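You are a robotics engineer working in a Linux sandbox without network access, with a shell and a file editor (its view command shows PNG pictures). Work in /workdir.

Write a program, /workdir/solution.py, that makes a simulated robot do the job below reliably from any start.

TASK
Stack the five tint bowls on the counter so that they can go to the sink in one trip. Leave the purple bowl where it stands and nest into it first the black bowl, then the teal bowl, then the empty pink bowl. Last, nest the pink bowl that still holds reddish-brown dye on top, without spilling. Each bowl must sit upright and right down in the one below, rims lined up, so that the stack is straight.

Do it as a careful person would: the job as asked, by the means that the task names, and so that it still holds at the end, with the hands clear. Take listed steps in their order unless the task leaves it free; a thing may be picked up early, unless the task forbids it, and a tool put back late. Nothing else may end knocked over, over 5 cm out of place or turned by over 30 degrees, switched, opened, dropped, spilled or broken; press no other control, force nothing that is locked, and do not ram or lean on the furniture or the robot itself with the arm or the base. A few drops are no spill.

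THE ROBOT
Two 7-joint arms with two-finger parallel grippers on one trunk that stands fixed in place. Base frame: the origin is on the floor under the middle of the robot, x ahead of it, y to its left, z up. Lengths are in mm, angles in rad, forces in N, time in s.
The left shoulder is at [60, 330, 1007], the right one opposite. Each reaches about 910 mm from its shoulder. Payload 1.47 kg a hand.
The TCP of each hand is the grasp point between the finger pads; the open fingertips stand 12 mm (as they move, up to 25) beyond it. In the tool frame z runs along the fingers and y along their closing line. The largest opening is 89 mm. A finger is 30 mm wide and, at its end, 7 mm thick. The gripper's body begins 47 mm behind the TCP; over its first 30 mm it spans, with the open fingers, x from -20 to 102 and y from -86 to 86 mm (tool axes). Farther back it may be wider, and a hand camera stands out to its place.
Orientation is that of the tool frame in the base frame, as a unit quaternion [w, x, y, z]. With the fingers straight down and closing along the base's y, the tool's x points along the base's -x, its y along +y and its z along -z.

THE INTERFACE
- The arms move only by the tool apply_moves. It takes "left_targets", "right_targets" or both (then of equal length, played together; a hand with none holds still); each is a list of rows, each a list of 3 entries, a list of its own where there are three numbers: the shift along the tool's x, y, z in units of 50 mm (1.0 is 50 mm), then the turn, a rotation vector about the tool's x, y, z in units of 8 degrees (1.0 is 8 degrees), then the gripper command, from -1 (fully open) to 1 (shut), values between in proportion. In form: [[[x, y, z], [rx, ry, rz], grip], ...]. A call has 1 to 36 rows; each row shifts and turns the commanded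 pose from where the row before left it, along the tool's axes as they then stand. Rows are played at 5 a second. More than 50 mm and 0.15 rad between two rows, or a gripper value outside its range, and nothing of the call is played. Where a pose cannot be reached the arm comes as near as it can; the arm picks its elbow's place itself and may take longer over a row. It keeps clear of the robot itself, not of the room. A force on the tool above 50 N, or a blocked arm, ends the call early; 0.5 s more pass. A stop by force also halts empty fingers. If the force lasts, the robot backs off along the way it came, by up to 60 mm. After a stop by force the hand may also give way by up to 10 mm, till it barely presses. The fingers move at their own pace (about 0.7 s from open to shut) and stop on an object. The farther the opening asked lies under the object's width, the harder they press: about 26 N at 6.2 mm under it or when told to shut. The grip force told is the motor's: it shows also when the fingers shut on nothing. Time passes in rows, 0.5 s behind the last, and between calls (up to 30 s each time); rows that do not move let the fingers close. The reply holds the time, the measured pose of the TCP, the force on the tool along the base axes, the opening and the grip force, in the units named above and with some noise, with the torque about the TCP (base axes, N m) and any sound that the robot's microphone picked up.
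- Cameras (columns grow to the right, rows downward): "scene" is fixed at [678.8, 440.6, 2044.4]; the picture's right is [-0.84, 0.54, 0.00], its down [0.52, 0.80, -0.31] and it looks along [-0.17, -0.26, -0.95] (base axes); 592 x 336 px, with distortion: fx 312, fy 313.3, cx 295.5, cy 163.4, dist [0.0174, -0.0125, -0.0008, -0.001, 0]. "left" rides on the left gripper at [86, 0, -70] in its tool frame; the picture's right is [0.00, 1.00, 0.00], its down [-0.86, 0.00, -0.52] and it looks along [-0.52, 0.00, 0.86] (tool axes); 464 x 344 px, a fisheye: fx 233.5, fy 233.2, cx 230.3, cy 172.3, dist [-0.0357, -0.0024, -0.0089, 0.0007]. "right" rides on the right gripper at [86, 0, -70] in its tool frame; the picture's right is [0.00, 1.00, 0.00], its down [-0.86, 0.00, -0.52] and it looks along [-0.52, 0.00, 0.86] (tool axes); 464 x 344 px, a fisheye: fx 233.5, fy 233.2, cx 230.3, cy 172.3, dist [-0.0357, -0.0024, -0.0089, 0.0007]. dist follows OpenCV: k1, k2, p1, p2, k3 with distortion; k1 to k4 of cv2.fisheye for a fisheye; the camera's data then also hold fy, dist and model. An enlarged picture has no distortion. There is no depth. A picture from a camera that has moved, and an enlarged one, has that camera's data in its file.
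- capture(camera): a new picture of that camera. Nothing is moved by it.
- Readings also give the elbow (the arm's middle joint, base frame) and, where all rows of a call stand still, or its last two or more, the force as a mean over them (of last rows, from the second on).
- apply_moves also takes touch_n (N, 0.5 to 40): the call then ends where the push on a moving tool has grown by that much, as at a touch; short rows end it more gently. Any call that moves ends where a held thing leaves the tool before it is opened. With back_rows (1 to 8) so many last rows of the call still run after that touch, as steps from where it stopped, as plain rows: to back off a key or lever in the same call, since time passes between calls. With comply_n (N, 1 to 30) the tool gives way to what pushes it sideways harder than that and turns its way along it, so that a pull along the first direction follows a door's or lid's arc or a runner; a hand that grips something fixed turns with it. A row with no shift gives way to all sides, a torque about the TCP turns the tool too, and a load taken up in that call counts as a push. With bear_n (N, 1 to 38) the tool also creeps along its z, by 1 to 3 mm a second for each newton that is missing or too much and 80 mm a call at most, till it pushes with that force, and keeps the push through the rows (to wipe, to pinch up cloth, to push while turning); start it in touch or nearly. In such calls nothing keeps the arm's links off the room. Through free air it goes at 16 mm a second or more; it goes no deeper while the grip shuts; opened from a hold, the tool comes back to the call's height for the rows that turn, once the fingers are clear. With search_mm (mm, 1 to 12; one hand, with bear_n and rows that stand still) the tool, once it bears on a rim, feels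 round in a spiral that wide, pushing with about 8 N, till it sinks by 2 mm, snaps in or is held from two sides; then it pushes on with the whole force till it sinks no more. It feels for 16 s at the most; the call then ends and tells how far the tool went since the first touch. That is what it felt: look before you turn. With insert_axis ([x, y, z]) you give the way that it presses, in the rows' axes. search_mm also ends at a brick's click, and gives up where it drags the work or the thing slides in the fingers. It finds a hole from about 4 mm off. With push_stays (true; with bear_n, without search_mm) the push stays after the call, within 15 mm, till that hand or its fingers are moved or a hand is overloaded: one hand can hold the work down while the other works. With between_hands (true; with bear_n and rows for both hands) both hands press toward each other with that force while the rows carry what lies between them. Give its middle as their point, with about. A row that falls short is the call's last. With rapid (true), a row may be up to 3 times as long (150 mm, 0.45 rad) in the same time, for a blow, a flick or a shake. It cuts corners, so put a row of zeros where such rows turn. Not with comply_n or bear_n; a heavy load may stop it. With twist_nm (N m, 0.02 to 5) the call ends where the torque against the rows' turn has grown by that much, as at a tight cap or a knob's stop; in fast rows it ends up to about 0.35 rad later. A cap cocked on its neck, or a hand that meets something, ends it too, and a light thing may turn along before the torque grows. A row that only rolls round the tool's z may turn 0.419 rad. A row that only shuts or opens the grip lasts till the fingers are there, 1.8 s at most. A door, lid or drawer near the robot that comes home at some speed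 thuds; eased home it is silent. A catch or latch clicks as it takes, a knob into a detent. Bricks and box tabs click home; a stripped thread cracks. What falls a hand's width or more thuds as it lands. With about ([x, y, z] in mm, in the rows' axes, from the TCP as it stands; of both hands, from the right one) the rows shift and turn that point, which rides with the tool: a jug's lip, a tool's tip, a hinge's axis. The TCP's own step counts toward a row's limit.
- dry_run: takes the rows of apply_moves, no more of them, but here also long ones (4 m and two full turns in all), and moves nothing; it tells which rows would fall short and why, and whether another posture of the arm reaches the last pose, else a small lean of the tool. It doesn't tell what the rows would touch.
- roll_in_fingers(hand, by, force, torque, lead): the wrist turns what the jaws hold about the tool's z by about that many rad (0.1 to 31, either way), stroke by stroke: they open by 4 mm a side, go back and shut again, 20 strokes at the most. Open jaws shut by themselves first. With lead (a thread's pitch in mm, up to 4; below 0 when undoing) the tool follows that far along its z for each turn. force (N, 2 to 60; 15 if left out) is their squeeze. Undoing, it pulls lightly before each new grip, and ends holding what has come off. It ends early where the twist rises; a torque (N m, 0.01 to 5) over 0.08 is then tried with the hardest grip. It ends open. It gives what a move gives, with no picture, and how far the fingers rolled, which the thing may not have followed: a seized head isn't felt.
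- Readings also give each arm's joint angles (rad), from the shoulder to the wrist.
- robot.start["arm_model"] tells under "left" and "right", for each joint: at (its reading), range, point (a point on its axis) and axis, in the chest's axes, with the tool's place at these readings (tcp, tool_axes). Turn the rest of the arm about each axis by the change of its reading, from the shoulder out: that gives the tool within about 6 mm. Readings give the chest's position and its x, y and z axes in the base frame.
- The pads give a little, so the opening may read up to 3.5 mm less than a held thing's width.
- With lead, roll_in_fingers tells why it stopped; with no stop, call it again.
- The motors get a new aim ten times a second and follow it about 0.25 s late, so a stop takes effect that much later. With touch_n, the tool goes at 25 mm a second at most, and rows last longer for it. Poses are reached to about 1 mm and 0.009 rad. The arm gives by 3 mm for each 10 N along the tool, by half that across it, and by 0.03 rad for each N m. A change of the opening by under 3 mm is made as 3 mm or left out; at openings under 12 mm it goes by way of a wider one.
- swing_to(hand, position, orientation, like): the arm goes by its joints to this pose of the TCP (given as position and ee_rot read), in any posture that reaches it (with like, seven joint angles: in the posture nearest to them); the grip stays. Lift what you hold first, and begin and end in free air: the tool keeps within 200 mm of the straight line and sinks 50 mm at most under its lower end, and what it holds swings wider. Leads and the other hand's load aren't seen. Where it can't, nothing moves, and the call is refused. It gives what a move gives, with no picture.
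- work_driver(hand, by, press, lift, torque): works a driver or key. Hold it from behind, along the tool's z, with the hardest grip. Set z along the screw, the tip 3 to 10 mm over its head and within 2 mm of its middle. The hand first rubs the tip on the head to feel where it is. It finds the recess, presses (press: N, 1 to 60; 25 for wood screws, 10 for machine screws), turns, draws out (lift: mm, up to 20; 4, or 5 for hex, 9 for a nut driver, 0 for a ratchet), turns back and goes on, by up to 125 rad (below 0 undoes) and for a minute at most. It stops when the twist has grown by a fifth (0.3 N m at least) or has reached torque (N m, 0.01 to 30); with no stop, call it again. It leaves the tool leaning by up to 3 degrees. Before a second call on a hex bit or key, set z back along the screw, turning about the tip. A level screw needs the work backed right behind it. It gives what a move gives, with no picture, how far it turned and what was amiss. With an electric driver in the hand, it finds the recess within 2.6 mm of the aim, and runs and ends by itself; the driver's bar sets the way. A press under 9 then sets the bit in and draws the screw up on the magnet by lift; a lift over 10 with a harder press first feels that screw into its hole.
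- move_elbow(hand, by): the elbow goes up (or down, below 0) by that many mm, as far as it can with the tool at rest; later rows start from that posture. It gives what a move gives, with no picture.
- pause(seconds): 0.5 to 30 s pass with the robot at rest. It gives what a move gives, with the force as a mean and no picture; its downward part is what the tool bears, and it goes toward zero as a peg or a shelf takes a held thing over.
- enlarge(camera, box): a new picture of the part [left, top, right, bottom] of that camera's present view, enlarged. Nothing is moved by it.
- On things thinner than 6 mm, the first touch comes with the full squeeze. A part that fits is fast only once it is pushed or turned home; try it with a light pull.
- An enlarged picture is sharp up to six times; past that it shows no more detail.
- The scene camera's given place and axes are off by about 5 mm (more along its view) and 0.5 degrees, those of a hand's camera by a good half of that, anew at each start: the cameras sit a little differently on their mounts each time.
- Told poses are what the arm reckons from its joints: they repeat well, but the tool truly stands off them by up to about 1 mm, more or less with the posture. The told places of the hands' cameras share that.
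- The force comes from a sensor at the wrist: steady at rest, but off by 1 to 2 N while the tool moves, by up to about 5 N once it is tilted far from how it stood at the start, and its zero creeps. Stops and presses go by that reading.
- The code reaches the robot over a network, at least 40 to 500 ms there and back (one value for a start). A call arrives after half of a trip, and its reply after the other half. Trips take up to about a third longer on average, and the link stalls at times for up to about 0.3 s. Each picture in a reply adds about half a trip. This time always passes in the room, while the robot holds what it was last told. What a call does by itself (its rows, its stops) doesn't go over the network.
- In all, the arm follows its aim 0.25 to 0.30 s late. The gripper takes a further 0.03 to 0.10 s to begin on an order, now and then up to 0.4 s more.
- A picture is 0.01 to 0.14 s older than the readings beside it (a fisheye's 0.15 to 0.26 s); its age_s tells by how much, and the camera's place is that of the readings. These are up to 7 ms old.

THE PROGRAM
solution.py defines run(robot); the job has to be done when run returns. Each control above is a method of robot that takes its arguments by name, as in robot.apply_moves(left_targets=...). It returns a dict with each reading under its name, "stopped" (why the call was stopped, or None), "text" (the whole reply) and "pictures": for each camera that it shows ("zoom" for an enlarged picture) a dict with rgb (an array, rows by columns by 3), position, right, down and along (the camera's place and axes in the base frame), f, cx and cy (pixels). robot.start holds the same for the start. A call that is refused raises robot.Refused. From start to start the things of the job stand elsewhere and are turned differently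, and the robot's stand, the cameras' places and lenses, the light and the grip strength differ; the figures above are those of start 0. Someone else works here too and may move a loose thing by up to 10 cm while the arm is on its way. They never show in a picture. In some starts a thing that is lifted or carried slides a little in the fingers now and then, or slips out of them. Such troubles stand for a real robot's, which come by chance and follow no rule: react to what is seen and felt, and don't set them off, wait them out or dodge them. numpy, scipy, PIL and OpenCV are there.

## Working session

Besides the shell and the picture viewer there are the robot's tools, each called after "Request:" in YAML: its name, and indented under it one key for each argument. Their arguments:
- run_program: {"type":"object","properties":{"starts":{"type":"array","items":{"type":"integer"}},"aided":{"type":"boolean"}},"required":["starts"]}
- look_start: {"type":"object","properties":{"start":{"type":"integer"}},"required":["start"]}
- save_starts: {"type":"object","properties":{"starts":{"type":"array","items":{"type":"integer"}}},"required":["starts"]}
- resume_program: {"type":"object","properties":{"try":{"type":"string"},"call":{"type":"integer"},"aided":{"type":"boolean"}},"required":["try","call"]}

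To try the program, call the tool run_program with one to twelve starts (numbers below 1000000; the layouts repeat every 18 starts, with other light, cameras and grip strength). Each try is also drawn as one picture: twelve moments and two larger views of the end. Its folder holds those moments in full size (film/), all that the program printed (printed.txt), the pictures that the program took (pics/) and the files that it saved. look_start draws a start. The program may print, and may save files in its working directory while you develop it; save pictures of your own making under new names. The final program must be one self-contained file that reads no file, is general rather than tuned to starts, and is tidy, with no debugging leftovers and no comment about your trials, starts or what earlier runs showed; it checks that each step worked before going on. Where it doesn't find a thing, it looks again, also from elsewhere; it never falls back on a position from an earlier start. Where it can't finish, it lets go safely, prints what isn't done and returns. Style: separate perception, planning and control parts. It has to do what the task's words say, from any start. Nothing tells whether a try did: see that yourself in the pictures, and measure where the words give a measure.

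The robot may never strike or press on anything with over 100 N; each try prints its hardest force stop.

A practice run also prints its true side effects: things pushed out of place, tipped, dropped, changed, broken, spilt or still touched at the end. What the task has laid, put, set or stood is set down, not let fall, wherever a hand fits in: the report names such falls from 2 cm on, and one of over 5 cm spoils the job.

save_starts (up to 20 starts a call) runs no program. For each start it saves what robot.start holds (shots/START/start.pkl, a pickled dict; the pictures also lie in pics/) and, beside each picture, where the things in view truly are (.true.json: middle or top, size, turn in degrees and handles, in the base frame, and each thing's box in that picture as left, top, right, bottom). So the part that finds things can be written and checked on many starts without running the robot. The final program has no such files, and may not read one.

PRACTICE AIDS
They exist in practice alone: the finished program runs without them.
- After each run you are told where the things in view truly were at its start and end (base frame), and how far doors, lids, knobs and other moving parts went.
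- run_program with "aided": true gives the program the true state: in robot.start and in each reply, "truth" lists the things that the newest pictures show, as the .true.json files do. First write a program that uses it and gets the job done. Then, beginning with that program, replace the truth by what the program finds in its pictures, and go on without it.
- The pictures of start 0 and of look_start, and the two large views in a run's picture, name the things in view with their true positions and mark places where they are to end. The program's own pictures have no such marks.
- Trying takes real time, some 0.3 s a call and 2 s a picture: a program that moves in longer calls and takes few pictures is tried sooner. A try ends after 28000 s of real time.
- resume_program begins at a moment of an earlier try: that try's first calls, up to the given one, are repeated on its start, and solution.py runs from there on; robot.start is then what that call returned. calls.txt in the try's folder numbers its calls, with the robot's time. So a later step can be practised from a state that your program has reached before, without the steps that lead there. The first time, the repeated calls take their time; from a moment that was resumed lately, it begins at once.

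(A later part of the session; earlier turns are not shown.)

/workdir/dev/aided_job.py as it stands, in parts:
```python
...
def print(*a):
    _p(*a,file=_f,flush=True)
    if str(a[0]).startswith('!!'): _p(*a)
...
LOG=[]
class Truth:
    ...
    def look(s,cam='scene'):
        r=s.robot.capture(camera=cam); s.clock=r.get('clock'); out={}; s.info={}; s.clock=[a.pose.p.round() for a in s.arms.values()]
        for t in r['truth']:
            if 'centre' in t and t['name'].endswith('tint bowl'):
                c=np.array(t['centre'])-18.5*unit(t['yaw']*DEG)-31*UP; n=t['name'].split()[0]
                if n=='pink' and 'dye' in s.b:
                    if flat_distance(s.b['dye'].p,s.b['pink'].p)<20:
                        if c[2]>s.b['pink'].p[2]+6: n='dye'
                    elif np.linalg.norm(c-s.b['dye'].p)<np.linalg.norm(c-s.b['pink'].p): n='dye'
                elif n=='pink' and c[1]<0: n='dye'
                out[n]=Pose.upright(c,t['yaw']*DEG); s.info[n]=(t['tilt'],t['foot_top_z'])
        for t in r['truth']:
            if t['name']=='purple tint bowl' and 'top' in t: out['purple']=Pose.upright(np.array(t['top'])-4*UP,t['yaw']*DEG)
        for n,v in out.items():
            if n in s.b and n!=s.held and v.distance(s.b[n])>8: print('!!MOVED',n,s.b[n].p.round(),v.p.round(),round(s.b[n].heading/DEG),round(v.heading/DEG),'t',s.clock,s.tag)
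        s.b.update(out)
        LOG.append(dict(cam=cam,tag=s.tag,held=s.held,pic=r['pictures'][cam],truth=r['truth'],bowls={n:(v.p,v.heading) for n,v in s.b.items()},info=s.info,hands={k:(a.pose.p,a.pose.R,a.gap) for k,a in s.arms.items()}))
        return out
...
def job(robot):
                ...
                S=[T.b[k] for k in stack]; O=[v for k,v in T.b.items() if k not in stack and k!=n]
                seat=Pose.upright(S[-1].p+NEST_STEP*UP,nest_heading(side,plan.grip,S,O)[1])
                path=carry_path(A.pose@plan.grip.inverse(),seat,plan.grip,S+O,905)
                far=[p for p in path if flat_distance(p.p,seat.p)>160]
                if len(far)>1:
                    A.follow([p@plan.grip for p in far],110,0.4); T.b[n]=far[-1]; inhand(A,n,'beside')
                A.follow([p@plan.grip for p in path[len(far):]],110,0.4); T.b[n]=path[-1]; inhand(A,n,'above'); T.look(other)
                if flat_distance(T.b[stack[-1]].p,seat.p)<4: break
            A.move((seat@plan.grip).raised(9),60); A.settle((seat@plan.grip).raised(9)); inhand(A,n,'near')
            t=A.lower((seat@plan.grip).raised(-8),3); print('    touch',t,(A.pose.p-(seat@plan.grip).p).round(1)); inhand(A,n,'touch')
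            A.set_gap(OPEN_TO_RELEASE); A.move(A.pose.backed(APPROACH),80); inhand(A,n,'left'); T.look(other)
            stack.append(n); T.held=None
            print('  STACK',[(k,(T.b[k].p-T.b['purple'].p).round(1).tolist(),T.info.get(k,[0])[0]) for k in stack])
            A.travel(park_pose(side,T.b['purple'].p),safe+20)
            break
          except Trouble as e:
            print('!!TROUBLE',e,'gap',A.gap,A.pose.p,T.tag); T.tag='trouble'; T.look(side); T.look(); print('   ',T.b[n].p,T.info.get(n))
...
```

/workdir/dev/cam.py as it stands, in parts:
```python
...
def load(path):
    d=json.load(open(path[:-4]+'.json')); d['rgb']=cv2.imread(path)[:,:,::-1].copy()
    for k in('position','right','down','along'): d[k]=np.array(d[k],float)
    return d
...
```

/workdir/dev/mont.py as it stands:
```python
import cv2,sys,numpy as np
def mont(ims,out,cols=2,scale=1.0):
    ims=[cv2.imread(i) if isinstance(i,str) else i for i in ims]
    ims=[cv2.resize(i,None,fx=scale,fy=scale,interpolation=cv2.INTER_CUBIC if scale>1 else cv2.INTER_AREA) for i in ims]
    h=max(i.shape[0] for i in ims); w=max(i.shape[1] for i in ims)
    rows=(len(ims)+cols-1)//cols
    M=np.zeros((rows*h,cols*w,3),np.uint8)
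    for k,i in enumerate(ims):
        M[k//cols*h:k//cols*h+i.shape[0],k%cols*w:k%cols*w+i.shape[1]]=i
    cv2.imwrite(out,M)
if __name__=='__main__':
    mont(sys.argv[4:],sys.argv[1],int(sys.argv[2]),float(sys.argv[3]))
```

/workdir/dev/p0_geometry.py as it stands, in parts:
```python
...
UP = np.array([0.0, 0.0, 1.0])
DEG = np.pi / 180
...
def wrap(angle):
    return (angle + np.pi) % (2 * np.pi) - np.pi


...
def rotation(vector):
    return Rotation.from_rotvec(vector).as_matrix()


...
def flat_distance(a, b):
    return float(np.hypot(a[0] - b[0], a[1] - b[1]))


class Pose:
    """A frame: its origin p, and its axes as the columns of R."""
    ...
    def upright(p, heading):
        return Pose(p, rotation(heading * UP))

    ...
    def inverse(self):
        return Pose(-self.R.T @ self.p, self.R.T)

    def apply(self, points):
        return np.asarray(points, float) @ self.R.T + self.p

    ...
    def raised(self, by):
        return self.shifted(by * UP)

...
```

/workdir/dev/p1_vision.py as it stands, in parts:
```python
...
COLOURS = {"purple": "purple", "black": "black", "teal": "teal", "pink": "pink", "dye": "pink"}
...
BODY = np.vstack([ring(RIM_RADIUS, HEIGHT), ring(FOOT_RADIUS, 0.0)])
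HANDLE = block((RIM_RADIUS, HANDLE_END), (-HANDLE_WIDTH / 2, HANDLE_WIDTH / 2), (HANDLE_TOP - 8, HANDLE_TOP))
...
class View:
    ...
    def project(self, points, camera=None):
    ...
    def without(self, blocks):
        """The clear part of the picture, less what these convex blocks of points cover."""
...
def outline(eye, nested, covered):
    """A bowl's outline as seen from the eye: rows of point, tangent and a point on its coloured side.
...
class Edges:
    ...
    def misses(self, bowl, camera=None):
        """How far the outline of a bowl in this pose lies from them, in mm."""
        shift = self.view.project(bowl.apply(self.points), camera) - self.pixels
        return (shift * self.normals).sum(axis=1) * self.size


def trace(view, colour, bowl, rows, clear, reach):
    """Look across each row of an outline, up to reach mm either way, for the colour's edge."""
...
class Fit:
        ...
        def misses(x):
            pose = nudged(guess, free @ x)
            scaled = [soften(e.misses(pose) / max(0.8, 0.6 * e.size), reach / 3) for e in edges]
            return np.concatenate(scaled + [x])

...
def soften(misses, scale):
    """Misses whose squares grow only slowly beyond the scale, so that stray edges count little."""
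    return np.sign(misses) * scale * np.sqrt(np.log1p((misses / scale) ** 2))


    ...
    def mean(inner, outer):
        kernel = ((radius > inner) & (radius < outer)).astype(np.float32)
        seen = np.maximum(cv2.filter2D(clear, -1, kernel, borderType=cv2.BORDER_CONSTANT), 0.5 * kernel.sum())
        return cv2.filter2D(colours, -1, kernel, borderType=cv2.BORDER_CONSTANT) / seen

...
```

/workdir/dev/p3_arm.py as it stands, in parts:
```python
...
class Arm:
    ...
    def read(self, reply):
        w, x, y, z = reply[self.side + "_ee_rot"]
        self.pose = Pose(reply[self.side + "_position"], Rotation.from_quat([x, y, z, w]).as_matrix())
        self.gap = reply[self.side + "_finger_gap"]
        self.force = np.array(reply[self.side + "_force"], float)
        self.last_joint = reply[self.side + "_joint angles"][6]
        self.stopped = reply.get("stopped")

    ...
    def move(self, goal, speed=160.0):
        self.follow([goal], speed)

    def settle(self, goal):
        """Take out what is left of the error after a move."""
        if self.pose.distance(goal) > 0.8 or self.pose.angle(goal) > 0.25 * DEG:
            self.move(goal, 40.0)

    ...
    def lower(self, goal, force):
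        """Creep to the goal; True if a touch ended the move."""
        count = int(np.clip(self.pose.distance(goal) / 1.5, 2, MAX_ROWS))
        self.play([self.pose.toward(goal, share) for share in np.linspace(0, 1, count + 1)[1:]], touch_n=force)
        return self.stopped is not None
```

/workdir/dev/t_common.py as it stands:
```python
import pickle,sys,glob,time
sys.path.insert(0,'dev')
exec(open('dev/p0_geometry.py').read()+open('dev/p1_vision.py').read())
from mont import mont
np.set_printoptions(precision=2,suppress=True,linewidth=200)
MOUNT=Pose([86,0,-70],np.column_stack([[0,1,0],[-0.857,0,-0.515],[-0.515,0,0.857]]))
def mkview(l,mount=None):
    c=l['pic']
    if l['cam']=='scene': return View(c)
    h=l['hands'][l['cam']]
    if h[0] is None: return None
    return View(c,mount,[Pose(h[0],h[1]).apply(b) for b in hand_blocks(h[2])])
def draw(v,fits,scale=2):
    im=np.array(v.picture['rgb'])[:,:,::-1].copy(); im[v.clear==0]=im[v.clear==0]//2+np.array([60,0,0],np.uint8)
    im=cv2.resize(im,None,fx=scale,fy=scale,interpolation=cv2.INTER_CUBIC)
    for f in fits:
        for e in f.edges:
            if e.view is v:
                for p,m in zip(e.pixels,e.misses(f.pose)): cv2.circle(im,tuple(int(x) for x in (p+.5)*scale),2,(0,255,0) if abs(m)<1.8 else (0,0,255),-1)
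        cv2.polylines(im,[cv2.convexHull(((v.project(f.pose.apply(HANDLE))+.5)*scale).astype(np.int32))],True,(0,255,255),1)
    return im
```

```bash
cd /workdir && cat > dev/t_bundle.py <<'E'
exec(open('dev/t_common.py').read())
def shape(rr,h,fr):
    global RIM_RADIUS,HEIGHT,FOOT_RADIUS
    RIM_RADIUS,HEIGHT,FOOT_RADIUS=rr,h,fr
def mountpose(x): return Pose(x[:3],rotation(np.array(x[3:6])*DEG))
allE=[]
for f in sorted(glob.glob('runs/006_start*/log.pkl')):
    L=pickle.load(open(f,'rb'))
    for side in('left','right'):
        obs=[]
        for i,l in enumerate(L):
            if l['cam']!=side or l['tag'] not in('pregrasp','parked'): continue
            v=mkview(l)
            for n,(p,h) in l['bowls'].items():
                if n not in l['info'] or abs(p[2]-905)>3: continue
                if any(k!=n and flat_distance(q[0],p)<30 for k,q in l['bowls'].items()): continue
                if np.linalg.norm(p-v.camera.p)>480: continue
                hid=[Pose.upright(*q).apply(BODY) for k,q in l['bowls'].items() if k!=n and np.linalg.norm(q[0]-v.camera.p)<np.linalg.norm(p-v.camera.p)]+[Pose.upright(p,h).apply(HANDLE)]
                obs.append((v,n,Pose.upright([p[0],p[1],905],h),hid))
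        x=np.zeros(6)
        for reach in (14,7,4,3):
            E=[]
            for v,n,b,hid in obs:
                v.camera=v.told@mountpose(x)
                rows=outline(b.inverse().apply(v.camera.p),False,False)
                e=trace(v,COLOURS[n],b,rows,v.without(hid),reach)
                if len(e.points)>10: E.append((e,b,n))
            def res(x): return np.concatenate([soften(e.misses(b,e.view.told@mountpose(x)),reach/3) for e,b,n in E]+[x/[3,3,3,.3,.3,.3]])
            x=least_squares(res,x).x
        m=np.concatenate([e.misses(b,e.view.told@mountpose(x)) for e,b,n in E])
        print(f[9:16],side,len(E),len(m),x,'med|m|',np.median(abs(m)).round(2),'med',np.median(m).round(2))
        allE.append((E,x))
def scaled(pts,s):
    r=np.hypot(pts[:,0],pts[:,1]); t=pts[:,2]/61
    k=(r+t*s[0]+(1-t)*s[1])/r
    return np.column_stack([pts[:,0]*k,pts[:,1]*k,pts[:,2]+t*s[2]+(1-t)*s[3]])
def res(X):
    s=X[:4]; out=[]
    for j,(E,_) in enumerate(allE):
        x=X[4+6*j:10+6*j]; M=mountpose(x)
        for e,b,n in E:
            sh=e.view.project(b.apply(scaled(e.points,s)),e.view.told@M)-e.pixels
            out.append(soften((sh*e.normals).sum(1)*e.size,1.0))
        out.append(x/[3,3,3,.3,.3,.3])
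    return np.concatenate(out)
X=least_squares(res,np.concatenate([np.zeros(4)]+[x for _,x in allE]),max_nfev=15).x
print('shape',X[:4]); print(X[4:].reshape(-1,6)); print(X[4:].reshape(-1,6).mean(0),X[4:].reshape(-1,6).std(0))
for col in COLOURS:
  for nm,sel in(('rim',lambda z:z>60),('foot',lambda z:z<1),('wall',lambda z:(z>1)&(z<60))):
    ms=[]
    for j,(E,_) in enumerate(allE):
        M=mountpose(X[4+6*j:10+6*j])
        for e,b,n in E:
            if n==col:
                sh=e.view.project(b.apply(scaled(e.points,X[:4])),e.view.told@M)-e.pixels
                ms.append(((sh*e.normals).sum(1)*e.size)[sel(e.points[:,2])])
    ms=np.concatenate(ms); print(col,nm,len(ms),np.percentile(ms,[10,50,90]))
E
time python3 dev/t_bundle.py
```

```text
start10 left 5 246 [ 1.9  -7.78  6.19 -0.94 -0.55 -0.61] med|m| 0.57 med -0.24
start10 right 3 196 [ 1.88 -8.85 -1.61 -1.19  0.18 -0.19] med|m| 0.53 med -0.12
start11 left 9 343 [ 5.2  -5.01  2.83 -1.27 -0.55 -0.77] med|m| 0.88 med -0.47
start11 right 5 276 [-2.16 -4.42  4.38 -1.13  0.09  0.4 ] med|m| 0.48 med -0.17
start12 left 9 293 [-1.39 -0.3   6.38 -0.05  0.06 -0.46] med|m| 1.03 med -0.5
start12 right 7 387 [ 0.86 -3.27  6.17 -0.5   0.65  0.71] med|m| 0.91 med -0.57
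start13 left 9 389 [-0.24  1.12 -0.95 -0.25 -0.47 -0.19] med|m| 1.05 med -0.43
start13 right 6 320 [ 0.25 -4.    1.86 -1.53  0.28  0.51] med|m| 0.63 med -0.13
start14 left 5 233 [ 2.79 -6.22  5.34 -0.75 -0.38 -0.14] med|m| 0.65 med -0.12
start14 right 5 299 [-0.65 -4.29  4.8  -0.71  0.58  0.94] med|m| 0.58 med -0.18
start15 left 8 347 [-0.52 -6.02  0.33 -0.76  0.44  0.39] med|m| 1.16 med -0.39
start15 right 5 276 [-0.55 -5.17  4.19 -1.42  0.11  0.5 ] med|m| 0.57 med -0.19
start16 left 4 213 [-0.99 -4.43  6.45  0.08  0.76  0.35] med|m| 0.47 med -0.14
start16 right 5 266 [-1.85 -7.01  8.44 -1.01  0.03  0.3 ] med|m| 0.54 med -0.14
start17 left 8 342 [-3.8  -1.63  2.51 -0.75  0.48 -0.15] med|m| 1.25 med -0.87
start17 right 6 322 [-6.22 -7.16  0.08 -1.45  0.43  0.31] med|m| 0.61 med -0.24
start6/ left 7 310 [ 1.9  -2.82 -0.25 -0.67 -0.19 -0.05] med|m| 0.8 med -0.35
start6/ right 5 281 [ 0.17 -3.55 -0.39 -0.86  0.67  0.99] med|m| 0.6 med -0.04
start7/ left 7 321 [ 5.96 -7.19  1.87 -1.15 -0.77 -0.75] med|m| 0.7 med -0.3
start7/ right 6 356 [-2.43 -5.88 -0.22 -1.12  0.39  1.01] med|m| 0.75 med -0.33
start8/ left 7 361 [-0.17 -4.12 -0.87 -0.9   0.5   0.67] med|m| 1.39 med -0.36
start8/ right 7 369 [-1.59 -5.66  0.63 -1.09  0.5   0.29] med|m| 0.6 med -0.08
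start9/ left 9 406 [ 5.57 -3.48  0.41 -0.72  0.11 -0.12] med|m| 1.06 med -0.53
start9/ right 6 345 [-1.15 -6.61  0.99 -0.81  0.21  0.57] med|m| 0.65 med -0.17
shape [ 2.51  0.11 -1.28  3.1 ]
[[ 0.3  -3.13  3.57 -0.17 -0.11 -0.04]
 [ 2.33 -4.31 -5.61 -0.65  0.07 -0.25]
 [ 3.51 -0.47  0.19 -0.59 -0.16 -0.16]
 [-2.05  0.21  1.72 -0.48  0.05  0.11]
 [-0.13 -0.88  5.11 -0.13  0.01 -0.11]
 [ 0.06 -1.26  4.39 -0.26  0.74  0.21]
 [-2.25 -0.03 -1.86 -0.35 -0.    0.1 ]
 [ 0.96  0.72 -1.34 -0.86  0.09  0.26]
 [ 1.34 -1.57  1.57 -0.19 -0.09  0.36]
 [ 0.71 -0.2   1.04 -0.35  0.28  0.5 ]
 [-0.68 -3.4  -1.53 -0.37  0.28  0.08]
 [ 0.55 -0.55  1.27 -0.76 -0.22  0.34]
 [ 0.56 -0.49  2.72  0.38  0.32  0.12]
 [-0.94 -2.36  5.62 -0.33 -0.21  0.13]
 [-2.59  0.84  1.83 -0.16  0.3  -0.16]
 [-4.97 -2.69 -2.9  -0.8   0.15 -0.09]
 [ 1.5   1.42 -2.53 -0.04 -0.19  0.13]
 [ 1.52  0.27 -3.97 -0.55  0.38  0.62]
 [ 3.81 -2.53 -1.05 -0.53 -0.3  -0.07]
 [-0.87 -1.76 -3.64 -0.65 -0.    0.52]
 [ 0.62  0.8  -2.2  -0.13  0.24  0.54]
 [ 0.23 -0.85 -2.76 -0.47  0.08 -0.15]
 [ 4.92 -0.18 -1.39 -0.15  0.19 -0.08]
 [-0.89 -2.41 -1.85 -0.25  0.1   0.32]]
[ 0.31 -1.03 -0.15 -0.37  0.08  0.14] [2.11 1.48 2.96 0.28 0.23 0.25]
purple rim 289 [-0.6   0.37  1.26]Traceback (most recent call last):
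  File "/workdir/dev/t_bundle.py", line 57, in <module>
    ms=np.concatenate(ms); print(col,nm,len(ms),np.percentile(ms,[10,50,90]))
                                                ~~~~~~~~~~~~~^^^^^^^^^^^^^^^
    return _quantile_unchecked(
        a, q, axis, out, overwrite_input, method, keepdims, weights)
    return _ureduce(a,
                    func=_quantile_ureduce_func,
    ...<5 lines>...
                    overwrite_input=overwrite_input,
                    method=method)
    r = func(a, **kwargs)
    result = _quantile(arr,
                       quantiles=q,
    ...<2 lines>...
                       out=out,
                       weights=wgt)
    slices_having_nans = np.isnan(arr[-1, ...])
                                  ~~~^^^^^^^^^
IndexError: index -1 is out of bounds for axis 0 with size 0

real	0m36.634s
user	0m38.133s
sys	0m1.116s
```

```bash
cd /workdir && python3 - <<'E'
import pickle,json
L=pickle.load(open('runs/006_start6/log.pkl','rb'))
for t in L[0]['truth']:
    if 'bowl' in t['name']: print(t)
print([ (i,l['cam'][0],l['tag'],l['held']) for i,l in enumerate(L)])
E
cat > dev/t_show.py <<'E'
exec(open('dev/t_common.py').read())
L=pickle.load(open(sys.argv[1],'rb'))
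ims=[]
for i in map(int,sys.argv[4:]):
    im=np.array(L[i]['pic']['rgb'])[:,:,::-1].copy(); s=float(sys.argv[3])
    ims.append(cv2.resize(im,None,fx=s,fy=s,interpolation=cv2.INTER_CUBIC))
mont(ims,'pics/a.png',int(sys.argv[2]))
E
python3 dev/t_show.py runs/006_start6/log.pkl 2 2 1 2 4 5
```

```text
{'name': 'black tint bowl', 'centre': [772.0, 246.0, 936.0], 'size': [173.0, 129.0, 61.0], 'yaw': -94.0, 'tilt': 0, 'foot_top_z': [905.0, 966.0]}
{'name': 'purple tint bowl', 'top': [802.0, 65.0, 909.0], 'size': [66.0, 66.0], 'yaw': -178.0}
{'name': 'teal tint bowl', 'centre': [747.0, -136.0, 936.0], 'size': [173.0, 129.0, 61.0], 'yaw': -175.0, 'tilt': 0, 'foot_top_z': [905.0, 966.0]}
{'name': 'black bowl', 'top': [773.0, 264.0, 909.0], 'size': [66.0, 66.0], 'yaw': -94.0}
{'name': 'pink tint bowl', 'centre': [661.0, 462.0, 936.0], 'size': [173.0, 129.0, 61.0], 'yaw': 99.0, 'tilt': 0, 'foot_top_z': [905.0, 966.0]}
{'name': 'teal bowl', 'top': [765.0, -134.0, 909.0], 'size': [66.0, 66.0], 'yaw': -175.0}
{'name': 'pink tint bowl', 'centre': [749.0, -402.0, 936.0], 'size': [173.0, 129.0, 61.0], 'yaw': -163.0, 'tilt': 0, 'foot_top_z': [905.0, 966.0]}
{'name': 'pink tint bowl', 'top': [664.0, 444.0, 909.0], 'size': [66.0, 66.0], 'yaw': 99.0}
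[(0, 's', 'start', None), (1, 'l', 'parked', None), (2, 'r', 'parked', None), (3, 's', 'survey', None), (4, 'l', 'pregrasp', None), (5, 'l', 'open', None), (6, 'l', 'shut', 'black'), (7, 'l', 'turned', 'black'), (8, 'l', 'left', 'black'), (9, 's', 'survey', None), (10, 'l', 'pregrasp', None), (11, 'l', 'open', None), (12, 'l', 'shut', 'black'), (13, 'l', 'lifted', 'black'), (14, 'l', 'beside', 'black'), (15, 'l', 'above', 'black'), (16, 'r', 'above', 'black'), (17, 'l', 'near', 'black'), (18, 'l', 'touch', 'black'), (19, 'l', 'left', 'black'), (20, 'r', 'left', 'black'), (21, 's', 'survey', None), (22, 'r', 'pregrasp', None), (23, 'r', 'open', None), (24, 'r', 'shut', 'teal'), (25, 'r', 'lifted', 'teal'), (26, 'r', 'beside', 'teal'), (27, 'r', 'above', 'teal'), (28, 'l', 'above', 'teal'), (29, 'r', 'near', 'teal'), (30, 'r', 'touch', 'teal'), (31, 'r', 'left', 'teal'), (32, 'l', 'left', 'teal'), (33, 's', 'survey', None), (34, 'l', 'pregrasp', None), (35, 'l', 'open', None), (36, 'l', 'shut', 'pink'), (37, 'l', 'lifted', 'pink'), (38, 'l', 'beside', 'pink'), (39, 'l', 'above', 'pink'), (40, 'r', 'above', 'pink'), (41, 'l', 'near', 'pink'), (42, 'l', 'touch', 'pink'), (43, 'l', 'left', 'pink'), (44, 'r', 'left', 'pink'), (45, 's', 'survey', None), (46, 'r', 'pregrasp', None), (47, 'r', 'open', None), (48, 'r', 'shut', 'dye'), (49, 'r', 'lifted', 'dye'), (50, 'r', 'beside', 'dye'), (51, 'r', 'above', 'dye'), (52, 'l', 'above', 'dye'), (53, 'r', 'near', 'dye'), (54, 'r', 'touch', 'dye'), (55, 'r', 'left', 'dye'), (56, 'l', 'left', 'dye'), (57, 's', 'end', None)]
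```

View /workdir/pics/a.png

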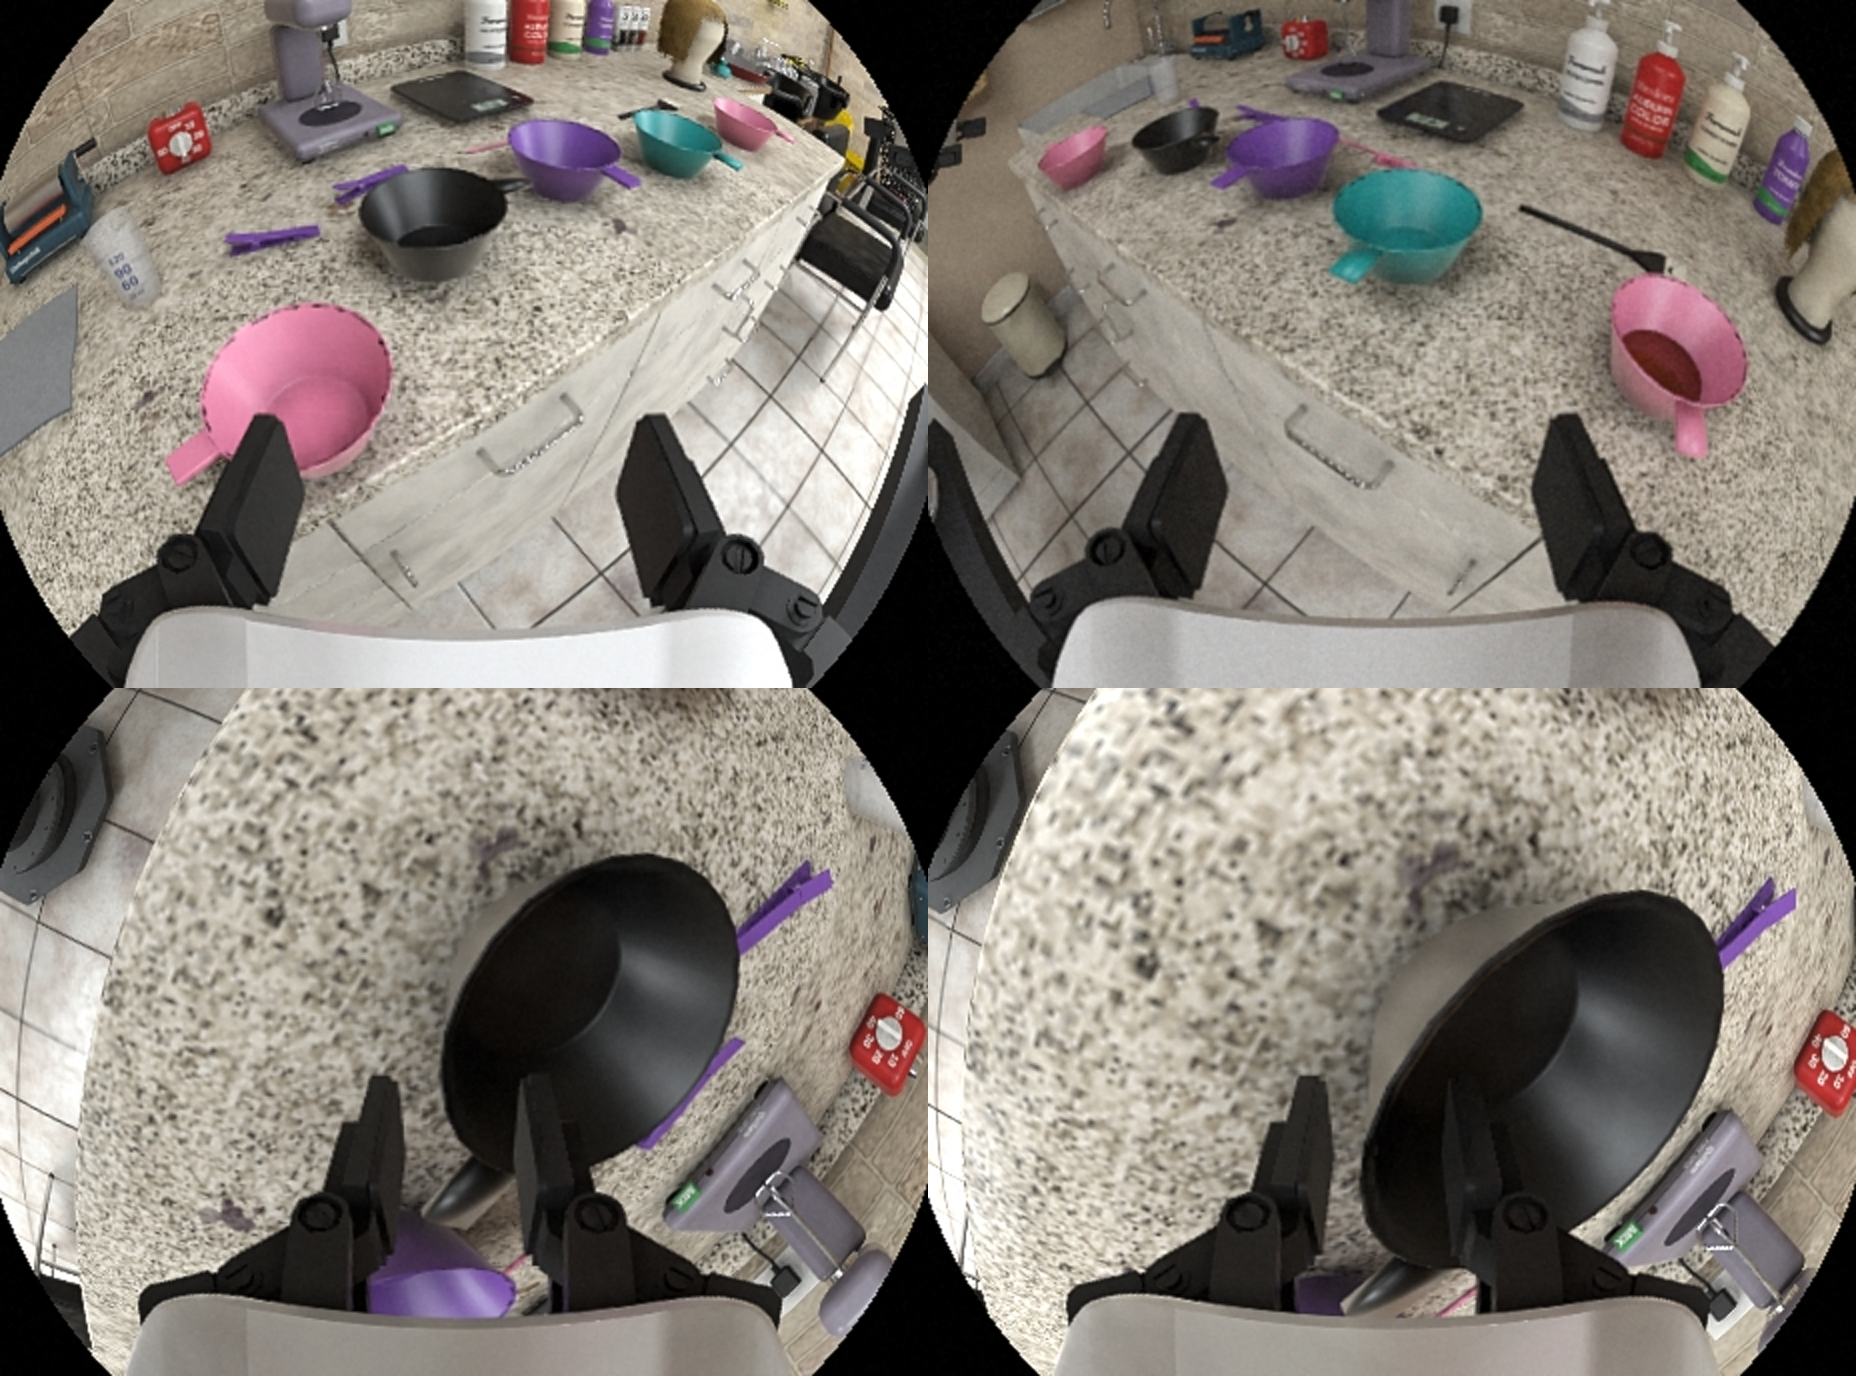

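```bash
cd /workdir && python3 - <<'E'
import pickle,glob,numpy as np
rows=[]
for f in sorted(glob.glob('runs/00[56]_start*/log.pkl')):
    L=pickle.load(open(f,'rb'))
    order=['purple','black','teal','pink','dye']
    prev=905
    last={}
    for l in L:
        if l['tag']=='left' and l['held'] in l['info']:
            n=l['held']; k=order.index(n)
            p,h=l['bowls'][n]; q,g=l['bowls'][order[k-1]]
            if np.hypot(*(p-q)[:2])<10:
                last[n]=(np.degrees(h-g),l['info'][n][1][0],l['info'][n][0],l['info'][n][1][1])
    for n in order[1:]:
        if n in last:
            d,z,t,top=last[n]; rows.append(((d+180)%360-180,z-prev,t,f[9:16],n)); prev=z
        else: break
for m in (360/8,36,30,22.5,20,18,15):
    x=np.array([r[0] for r in rows if r[2]<=1]); y=np.array([r[1] for r in rows if r[2]<=1])
    A=np.column_stack([np.ones_like(x),np.cos(2*np.pi*x/m),np.sin(2*np.pi*x/m)])
    c=np.linalg.lstsq(A,y,rcond=None)[0]; print(m,c.round(2),(y-A@c).std().round(2),y.std().round(2))
print(sorted([(round(abs((r[0]+18)%36-18)),r[1]) for r in rows if r[2]<=1]))
E
```

```text
45.0 [15.58  0.59 -0.16] 1.02 1.1
36 [14.3  -1.9  -0.02] 0.8 1.1
30 [15.62 -0.19 -0.2 ] 1.08 1.1
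22.5 [15.55 -0.64  0.34] 0.98 1.1
20 [15.51 -0.41 -0.04] 1.07 1.1
18 [15.36  1.   -0.05] 0.81 1.1
15 [15.39 -0.68 -0.6 ] 0.89 1.1
[(5, 14.0), (6, 14.0), (8, 14.0), (9, 14.0), (9, 14.0), (9, 15.0), (10, 14.0), (10, 14.0), (10, 14.0), (10, 14.0), (10, 15.0), (11, 14.0), (11, 14.0), (12, 14.0), (12, 15.0), (12, 15.0), (12, 15.0), (12, 15.0), (12, 16.0), (12, 16.0), (12, 17.0), (13, 14.0), (13, 16.0), (13, 17.0), (14, 15.0), (14, 15.0), (14, 16.0), (14, 16.0), (14, 16.0), (15, 15.0), (15, 15.0), (15, 15.0), (15, 16.0), (15, 17.0), (15, 17.0), (16, 16.0), (16, 16.0), (16, 16.0), (16, 16.0), (17, 15.0), (17, 15.0), (17, 15.0), (17, 16.0), (17, 16.0), (17, 16.0), (17, 16.0), (17, 16.0), (17, 17.0), (17, 17.0), (17, 17.0), (17, 18.0), (18, 15.0), (18, 16.0), (18, 16.0), (18, 16.0), (18, 16.0), (18, 16.0), (18, 17.0), (18, 17.0), (18, 17.0), (18, 17.0), (18, 18.0)]
```

```bash
cd /workdir && python3 - <<'E'
s=open('dev/aided_job.py').read()
s=s.replace("""            A.move((seat@plan.grip).raised(9),60); A.settle""","""            for k in range(-8,9):
                st=Pose.upright(seat.p,seat.heading+k*3*DEG)
                A.move((st@plan.grip).raised(7),60); A.settle((st@plan.grip).raised(7))
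                t=A.lower((st@plan.grip).raised(-10),3); z=(A.pose.p-(st@plan.grip).p).round(1); F=A.force; T.look(side)
                print('!!',n,round(wrap(st.heading-T.b[stack[-1]].heading)/DEG),round(wrap(T.b[n].heading-T.b[stack[-1]].heading)/DEG),t,z,F,T.info.get(n))
                A.move(A.pose.raised(7),60)
            return
            A.move((seat@plan.grip).raised(9),60); A.settle""")
s=s.replace("        LOG.append(","        if 0: LOG.append(")
open('dev/x_depth.py','w').write(s)
E
cat dev/p0_geometry.py dev/p2_planning.py dev/p3_arm.py dev/x_depth.py > solution.py
```

```text
(no output)
```

Request:
run_program:
  starts: [6]
  aided: true

```text
start 6: the program ran to its end; ended at 218 s after 118 calls; force stops 0; side effects: black bowl is still touched; picture: runs/007_start6/film.png
truly, at the start (base frame, mm): black tint bowl middle [772.0, 246.0, 936.0], turned -94.0 degrees; purple tint bowl top [802.0, 65.0, 909.0], turned -178.0 degrees; teal tint bowl middle [747.0, -136.0, 936.0], turned -175.0 degrees; black bowl top [773.0, 264.0, 909.0], turned -94.0 degrees; pink tint bowl middle [661.0, 462.0, 936.0], turned 99.0 degrees; teal bowl top [765.0, -134.0, 909.0], turned -175.0 degrees; pink tint bowl middle [749.0, -402.0, 936.0], turned -163.0 degrees; pink tint bowl top [664.0, 444.0, 909.0], turned 99.0 degrees
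truly, at the end (base frame, mm): black tint bowl middle [784.0, 72.0, 957.0], turned 161.0 degrees; purple tint bowl top [801.0, 66.0, 909.0], turned -175.0 degrees; teal tint bowl middle [747.0, -136.0, 936.0], turned -175.0 degrees; black bowl top [802.0, 66.0, 931.0], turned 161.0 degrees; pink tint bowl middle [661.0, 462.0, 936.0], turned 99.0 degrees; teal bowl top [765.0, -134.0, 909.0], turned -175.0 degrees; pink tint bowl middle [749.0, -402.0, 936.0], turned -163.0 degrees; pink tint bowl top [664.0, 444.0, 909.0], turned 99.0 degrees; purple tint bowl middle [783.0, 64.0, 936.0], turned -175.0 degrees; pink tail comb middle [910.0, 12.0, 907.0], turned -95.0 degrees; first purple clip jaw middle [930.0, 256.0, 917.0], turned to -0.0 degrees (shut 0.0, open 28.0); tint drawer middle [788.0, 262.0, 770.0], slid to 0.0 (shut 0.0, open 352.0); purple sectioning clip middle [930.0, 255.0, 910.0], turned -80.0 degrees; color mixer start button middle [1035.0, 180.0, 925.0], slid to -0.0 (shut 0.0, open 3.0); foil drawer middle [788.0, -163.0, 770.0], slid to 0.0 (shut 0.0, open 352.0); color scale tare button middle [1024.0, -55.0, 924.0], slid to -0.0 (shut 0.0, open 2.0)
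truly, parts that move: second purple clip jaw turns from 0 (shut) to 28 (open) degrees: -0 at the start, -0 to -0 on the way, -0 at the end; tint drawer slides from 0 (shut) to 352 (open) mm: 0 at the start, 0 to 0 on the way, 0 at the end; first purple clip jaw turns from 0 (shut) to 28 (open) degrees: -0 at the start, -0 to -0 on the way, -0 at the end; color mixer start button slides from 0 (shut) to 3 (open) mm: -0 at the start, -0 to -0 on the way, -0 at the end; foil drawer slides from 0 (shut) to 352 (open) mm: 0 at the start, 0 to 0 on the way, 0 at the end; color scale tare button slides from 0 (shut) to 2 (open) mm: -0 at the start, -0 to -0 on the way, -0 at the end
!! black -71 -70 True [-0.   0.3 -1.3] [-0.4  0.8  1.4] (1, [918.0, 981.0])
!! black -68 -67 True [ 0.4 -0.2 -1.2] [-0.1  0.6  1.2] (1, [918.0, 981.0])
!! black -65 -65 True [-0.  -0.1 -1.1] [0.  0.6 1.4] (1, [918.0, 982.0])
!! black -62 -62 True [ 0.1  0.7 -0.5] [-0.1  0.7  1.3] (1, [919.0, 982.0])
!! black -60 -60 True [ 0.5  0.5 -0.3] [-0.4  0.8  0.8] (1, [919.0, 983.0])
!! black -57 -57 True [0.5 0.  0.4] [-0.1  0.7  1. ] (1, [920.0, 983.0])
!! black -54 -54 True [0.7 0.6 0.5] [-0.5  0.9  1.2] (1, [920.0, 984.0])
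!! black -51 -50 True [ 0.5 -0.   0.2] [-0.3  0.7  1.2] (1, [920.0, 983.0])
!! black -48 -47 True [ 0.4 -0.2 -0.2] [-0.5  0.7  1.4] (1, [919.0, 982.0])
!! black -44 -43 True [ 0.4 -0.3 -0.9] [-0.4  0.5  1.7] (0, [919.0, 981.0])
!! black -41 -41 True [ 0.2  0.1 -1.7] [-0.6  0.9  1.1] (1, [918.0, 981.0])
!! black -38 -37 True [ 0.8 -0.6 -1.5] [-0.5  0.6  1.4] (1, [918.0, 981.0])
!! black -35 -35 True [ 0.2 -0.1 -1.7] [-0.4  0.6  0.9] (0, [918.0, 981.0])
!! black -32 -32 True [ 0.2  0.7 -2. ] [-0.4  0.8  1. ] (1, [917.0, 982.0])
!! black -29 -28 True [ 0.4  0.1 -1.1] [-0.5  0.5  1.6] (0, [918.0, 981.0])
!! black -26 -26 True [ 0.5  0.  -1.1] [-0.5  0.6  1.3] (1, [919.0, 982.0])
!! black -25 -24 True [ 0.1 -0.2 -0.1] [-0.8  0.5  1.2] (1, [920.0, 982.0])
```

```bash
cd /workdir && cat > dev/t_bundle.py <<'E'
exec(open('dev/t_common.py').read().replace("exec(open('dev/p0_geometry.py').read()","exec(open('dev/p0_geometry.py').read().replace('64.5','67.0').replace('= 61.0','= 60.0')"))
def mountpose(x): return Pose(x[:3],rotation(np.array(x[3:6])*DEG))
allE=[]
for f in sorted(glob.glob('runs/006_start*/log.pkl')):
    L=pickle.load(open(f,'rb'))
    for side in('left','right'):
        obs=[]
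        for i,l in enumerate(L):
            if l['cam']!=side or l['tag'] not in('pregrasp','parked','open','left','beside'): continue
            v=mkview(l)
            for n,(p,h) in l['bowls'].items():
                if n not in l['info'] or abs(p[2]-905)>3: continue
                if any(k!=n and flat_distance(q[0],p)<30 for k,q in l['bowls'].items()): continue
                if np.linalg.norm(p-v.camera.p)>480: continue
                hid=[Pose.upright(*q).apply(BODY) for k,q in l['bowls'].items() if k!=n and np.linalg.norm(q[0]-v.camera.p)<np.linalg.norm(p-v.camera.p)]+[Pose.upright(p,h).apply(HANDLE)]
                obs.append((v,n,Pose.upright([p[0],p[1],905],h),hid))
        x=np.zeros(6)
        for reach in (14,7,4,4):
            E=[]
            for v,n,b,hid in obs:
                v.camera=v.told@mountpose(x)
                rows=outline(b.inverse().apply(v.camera.p),n=='black',False)
                e=trace(v,COLOURS[n],b,rows,v.without(hid),reach)
                if len(e.points)>10: E.append((e,b,n))
            def res(x): return np.concatenate([soften(e.misses(b,e.view.told@mountpose(x)),reach/3) for e,b,n in E]+[x/[3,3,3,.3,.3,.3]])
            x=least_squares(res,x).x
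        allE.append((E,x))
# angle of the tangent plane's normal in the r-z plane, and azimuth
nodes=np.array([-90,-70,-50,-30,-21,-19,0,20,40,60,90.])
for E,_ in allE:
    for e,b,n in E:
        eye=b.inverse().apply(e.view.camera.p); P=e.points; r=np.hypot(P[:,0],P[:,1]); er=P*[1,1,0]/r[:,None]
        d=eye-P; dr=(d*er).sum(1); dz=d[:,2]
        nr,nz=dz,-dr; th=np.degrees(np.arctan2(nz,nr))
        th[(P[:,2]>1)&(P[:,2]<59)]=-20
        e.th=th; e.N=er*np.cos(th*DEG)[:,None]+np.sin(th*DEG)[:,None]*UP; e.t=P[:,2]/60
def mis(e,b,M,s,n):
    h=np.interp(e.th,nodes,s[:len(nodes)])
    w=(e.t>.01)&(e.t<.99); h[w]=s[11]*(1-e.t[w])+s[12]*e.t[w]
    sh=e.view.project(b.apply(e.points+h[:,None]*e.N),e.view.told@M)-e.pixels
    return ((sh*e.normals).sum(1)+s[13+list(COLOURS).index(n)])*e.size
NS=18
def res(X):
    s=X[:NS]; out=[s*.05]
    for j,(E,_) in enumerate(allE):
        x=X[NS+6*j:NS+6+6*j]; M=mountpose(x)
        for e,b,n in E: out.append(soften(mis(e,b,M,s,n),1.0)*.5)
        out.append(x/[3,3,3,.3,.3,.3])
    return np.concatenate(out)
X=least_squares(res,np.concatenate([np.zeros(NS)]+[x for _,x in allE]),max_nfev=10).x
print(nodes); print('shape',X[:11],X[11:13],X[13:NS]); print(X[NS:].reshape(-1,6).mean(0),X[NS:].reshape(-1,6).std(0))
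print(np.histogram(np.concatenate([e.th for E,_ in allE for e,b,n in E]),nodes)[0])
az=[];ms=[]
for j,(E,_) in enumerate(allE):
    M=mountpose(X[NS+6*j:NS+6+6*j])
    for e,b,n in E:
        k=e.t>.99; az.append(np.degrees(np.arctan2(e.points[k,1],e.points[k,0]))); ms.append(mis(e,b,M,X[:NS],n)[k])
az=np.concatenate(az).round()%360; ms=np.concatenate(ms); print(np.percentile(ms,[5,25,50,75,95]))
print([(int(a),round(float(np.median(ms[az==a])),1)) for a in np.unique(az)])
pickle.dump(X[NS:].reshape(-1,6),open('dev/mounts.pkl','wb'))
E
time python3 dev/t_bundle.py
```

```text
[-90. -70. -50. -30. -21. -19.   0.  20.  40.  60.  90.]
shape [ 0.   -2.85 -2.31 -1.73 -0.21  0.94  0.77  0.56  0.33  0.29  0.57] [-1.73  0.64] [-0.9  -0.49 -0.29 -0.01 -0.11]
[ 0.45 -0.09 -0.71 -0.24  0.04  0.11] [1.99 1.5  2.92 0.23 0.19 0.19]
[   0  139  261  196 2416 2382 2764 3216 4693 1478]
[-1.41 -0.42  0.    0.4   1.18]
[(10, 0.2), (15, -0.1), (20, 0.1), (25, -0.1), (30, 0.2), (35, 0.0), (40, -0.0), (45, 0.1), (50, -0.1), (55, -0.0), (60, 0.0), (65, -0.1), (70, 0.1), (75, -0.0), (80, -0.0), (85, 0.1), (90, -0.0), (95, 0.0), (100, -0.0), (105, 0.0), (110, 0.1), (115, -0.1), (120, 0.2), (125, 0.1), (130, -0.0), (135, 0.1), (140, -0.1), (145, 0.1), (150, 0.3), (155, 0.0), (160, 0.1), (165, -0.0), (170, 0.1), (175, 0.2), (180, -0.0), (185, 0.2), (190, 0.1), (195, -0.1), (200, 0.0), (205, -0.0), (210, -0.0), (215, -0.1), (220, -0.1), (225, 0.1), (230, -0.1), (235, -0.0), (240, -0.1), (245, -0.3), (250, 0.0), (255, -0.1), (260, 0.1), (265, 0.2), (270, -0.1), (275, 0.0), (280, 0.0), (285, 0.0), (290, 0.2), (295, -0.2), (300, 0.0), (305, 0.0), (310, -0.1), (315, 0.2), (320, -0.0), (325, -0.0), (330, -0.0), (335, -0.2), (340, 0.0), (345, -0.3), (350, -0.6)]
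real	1m5.327s
user	1m6.106s
sys	0m2.513s
```

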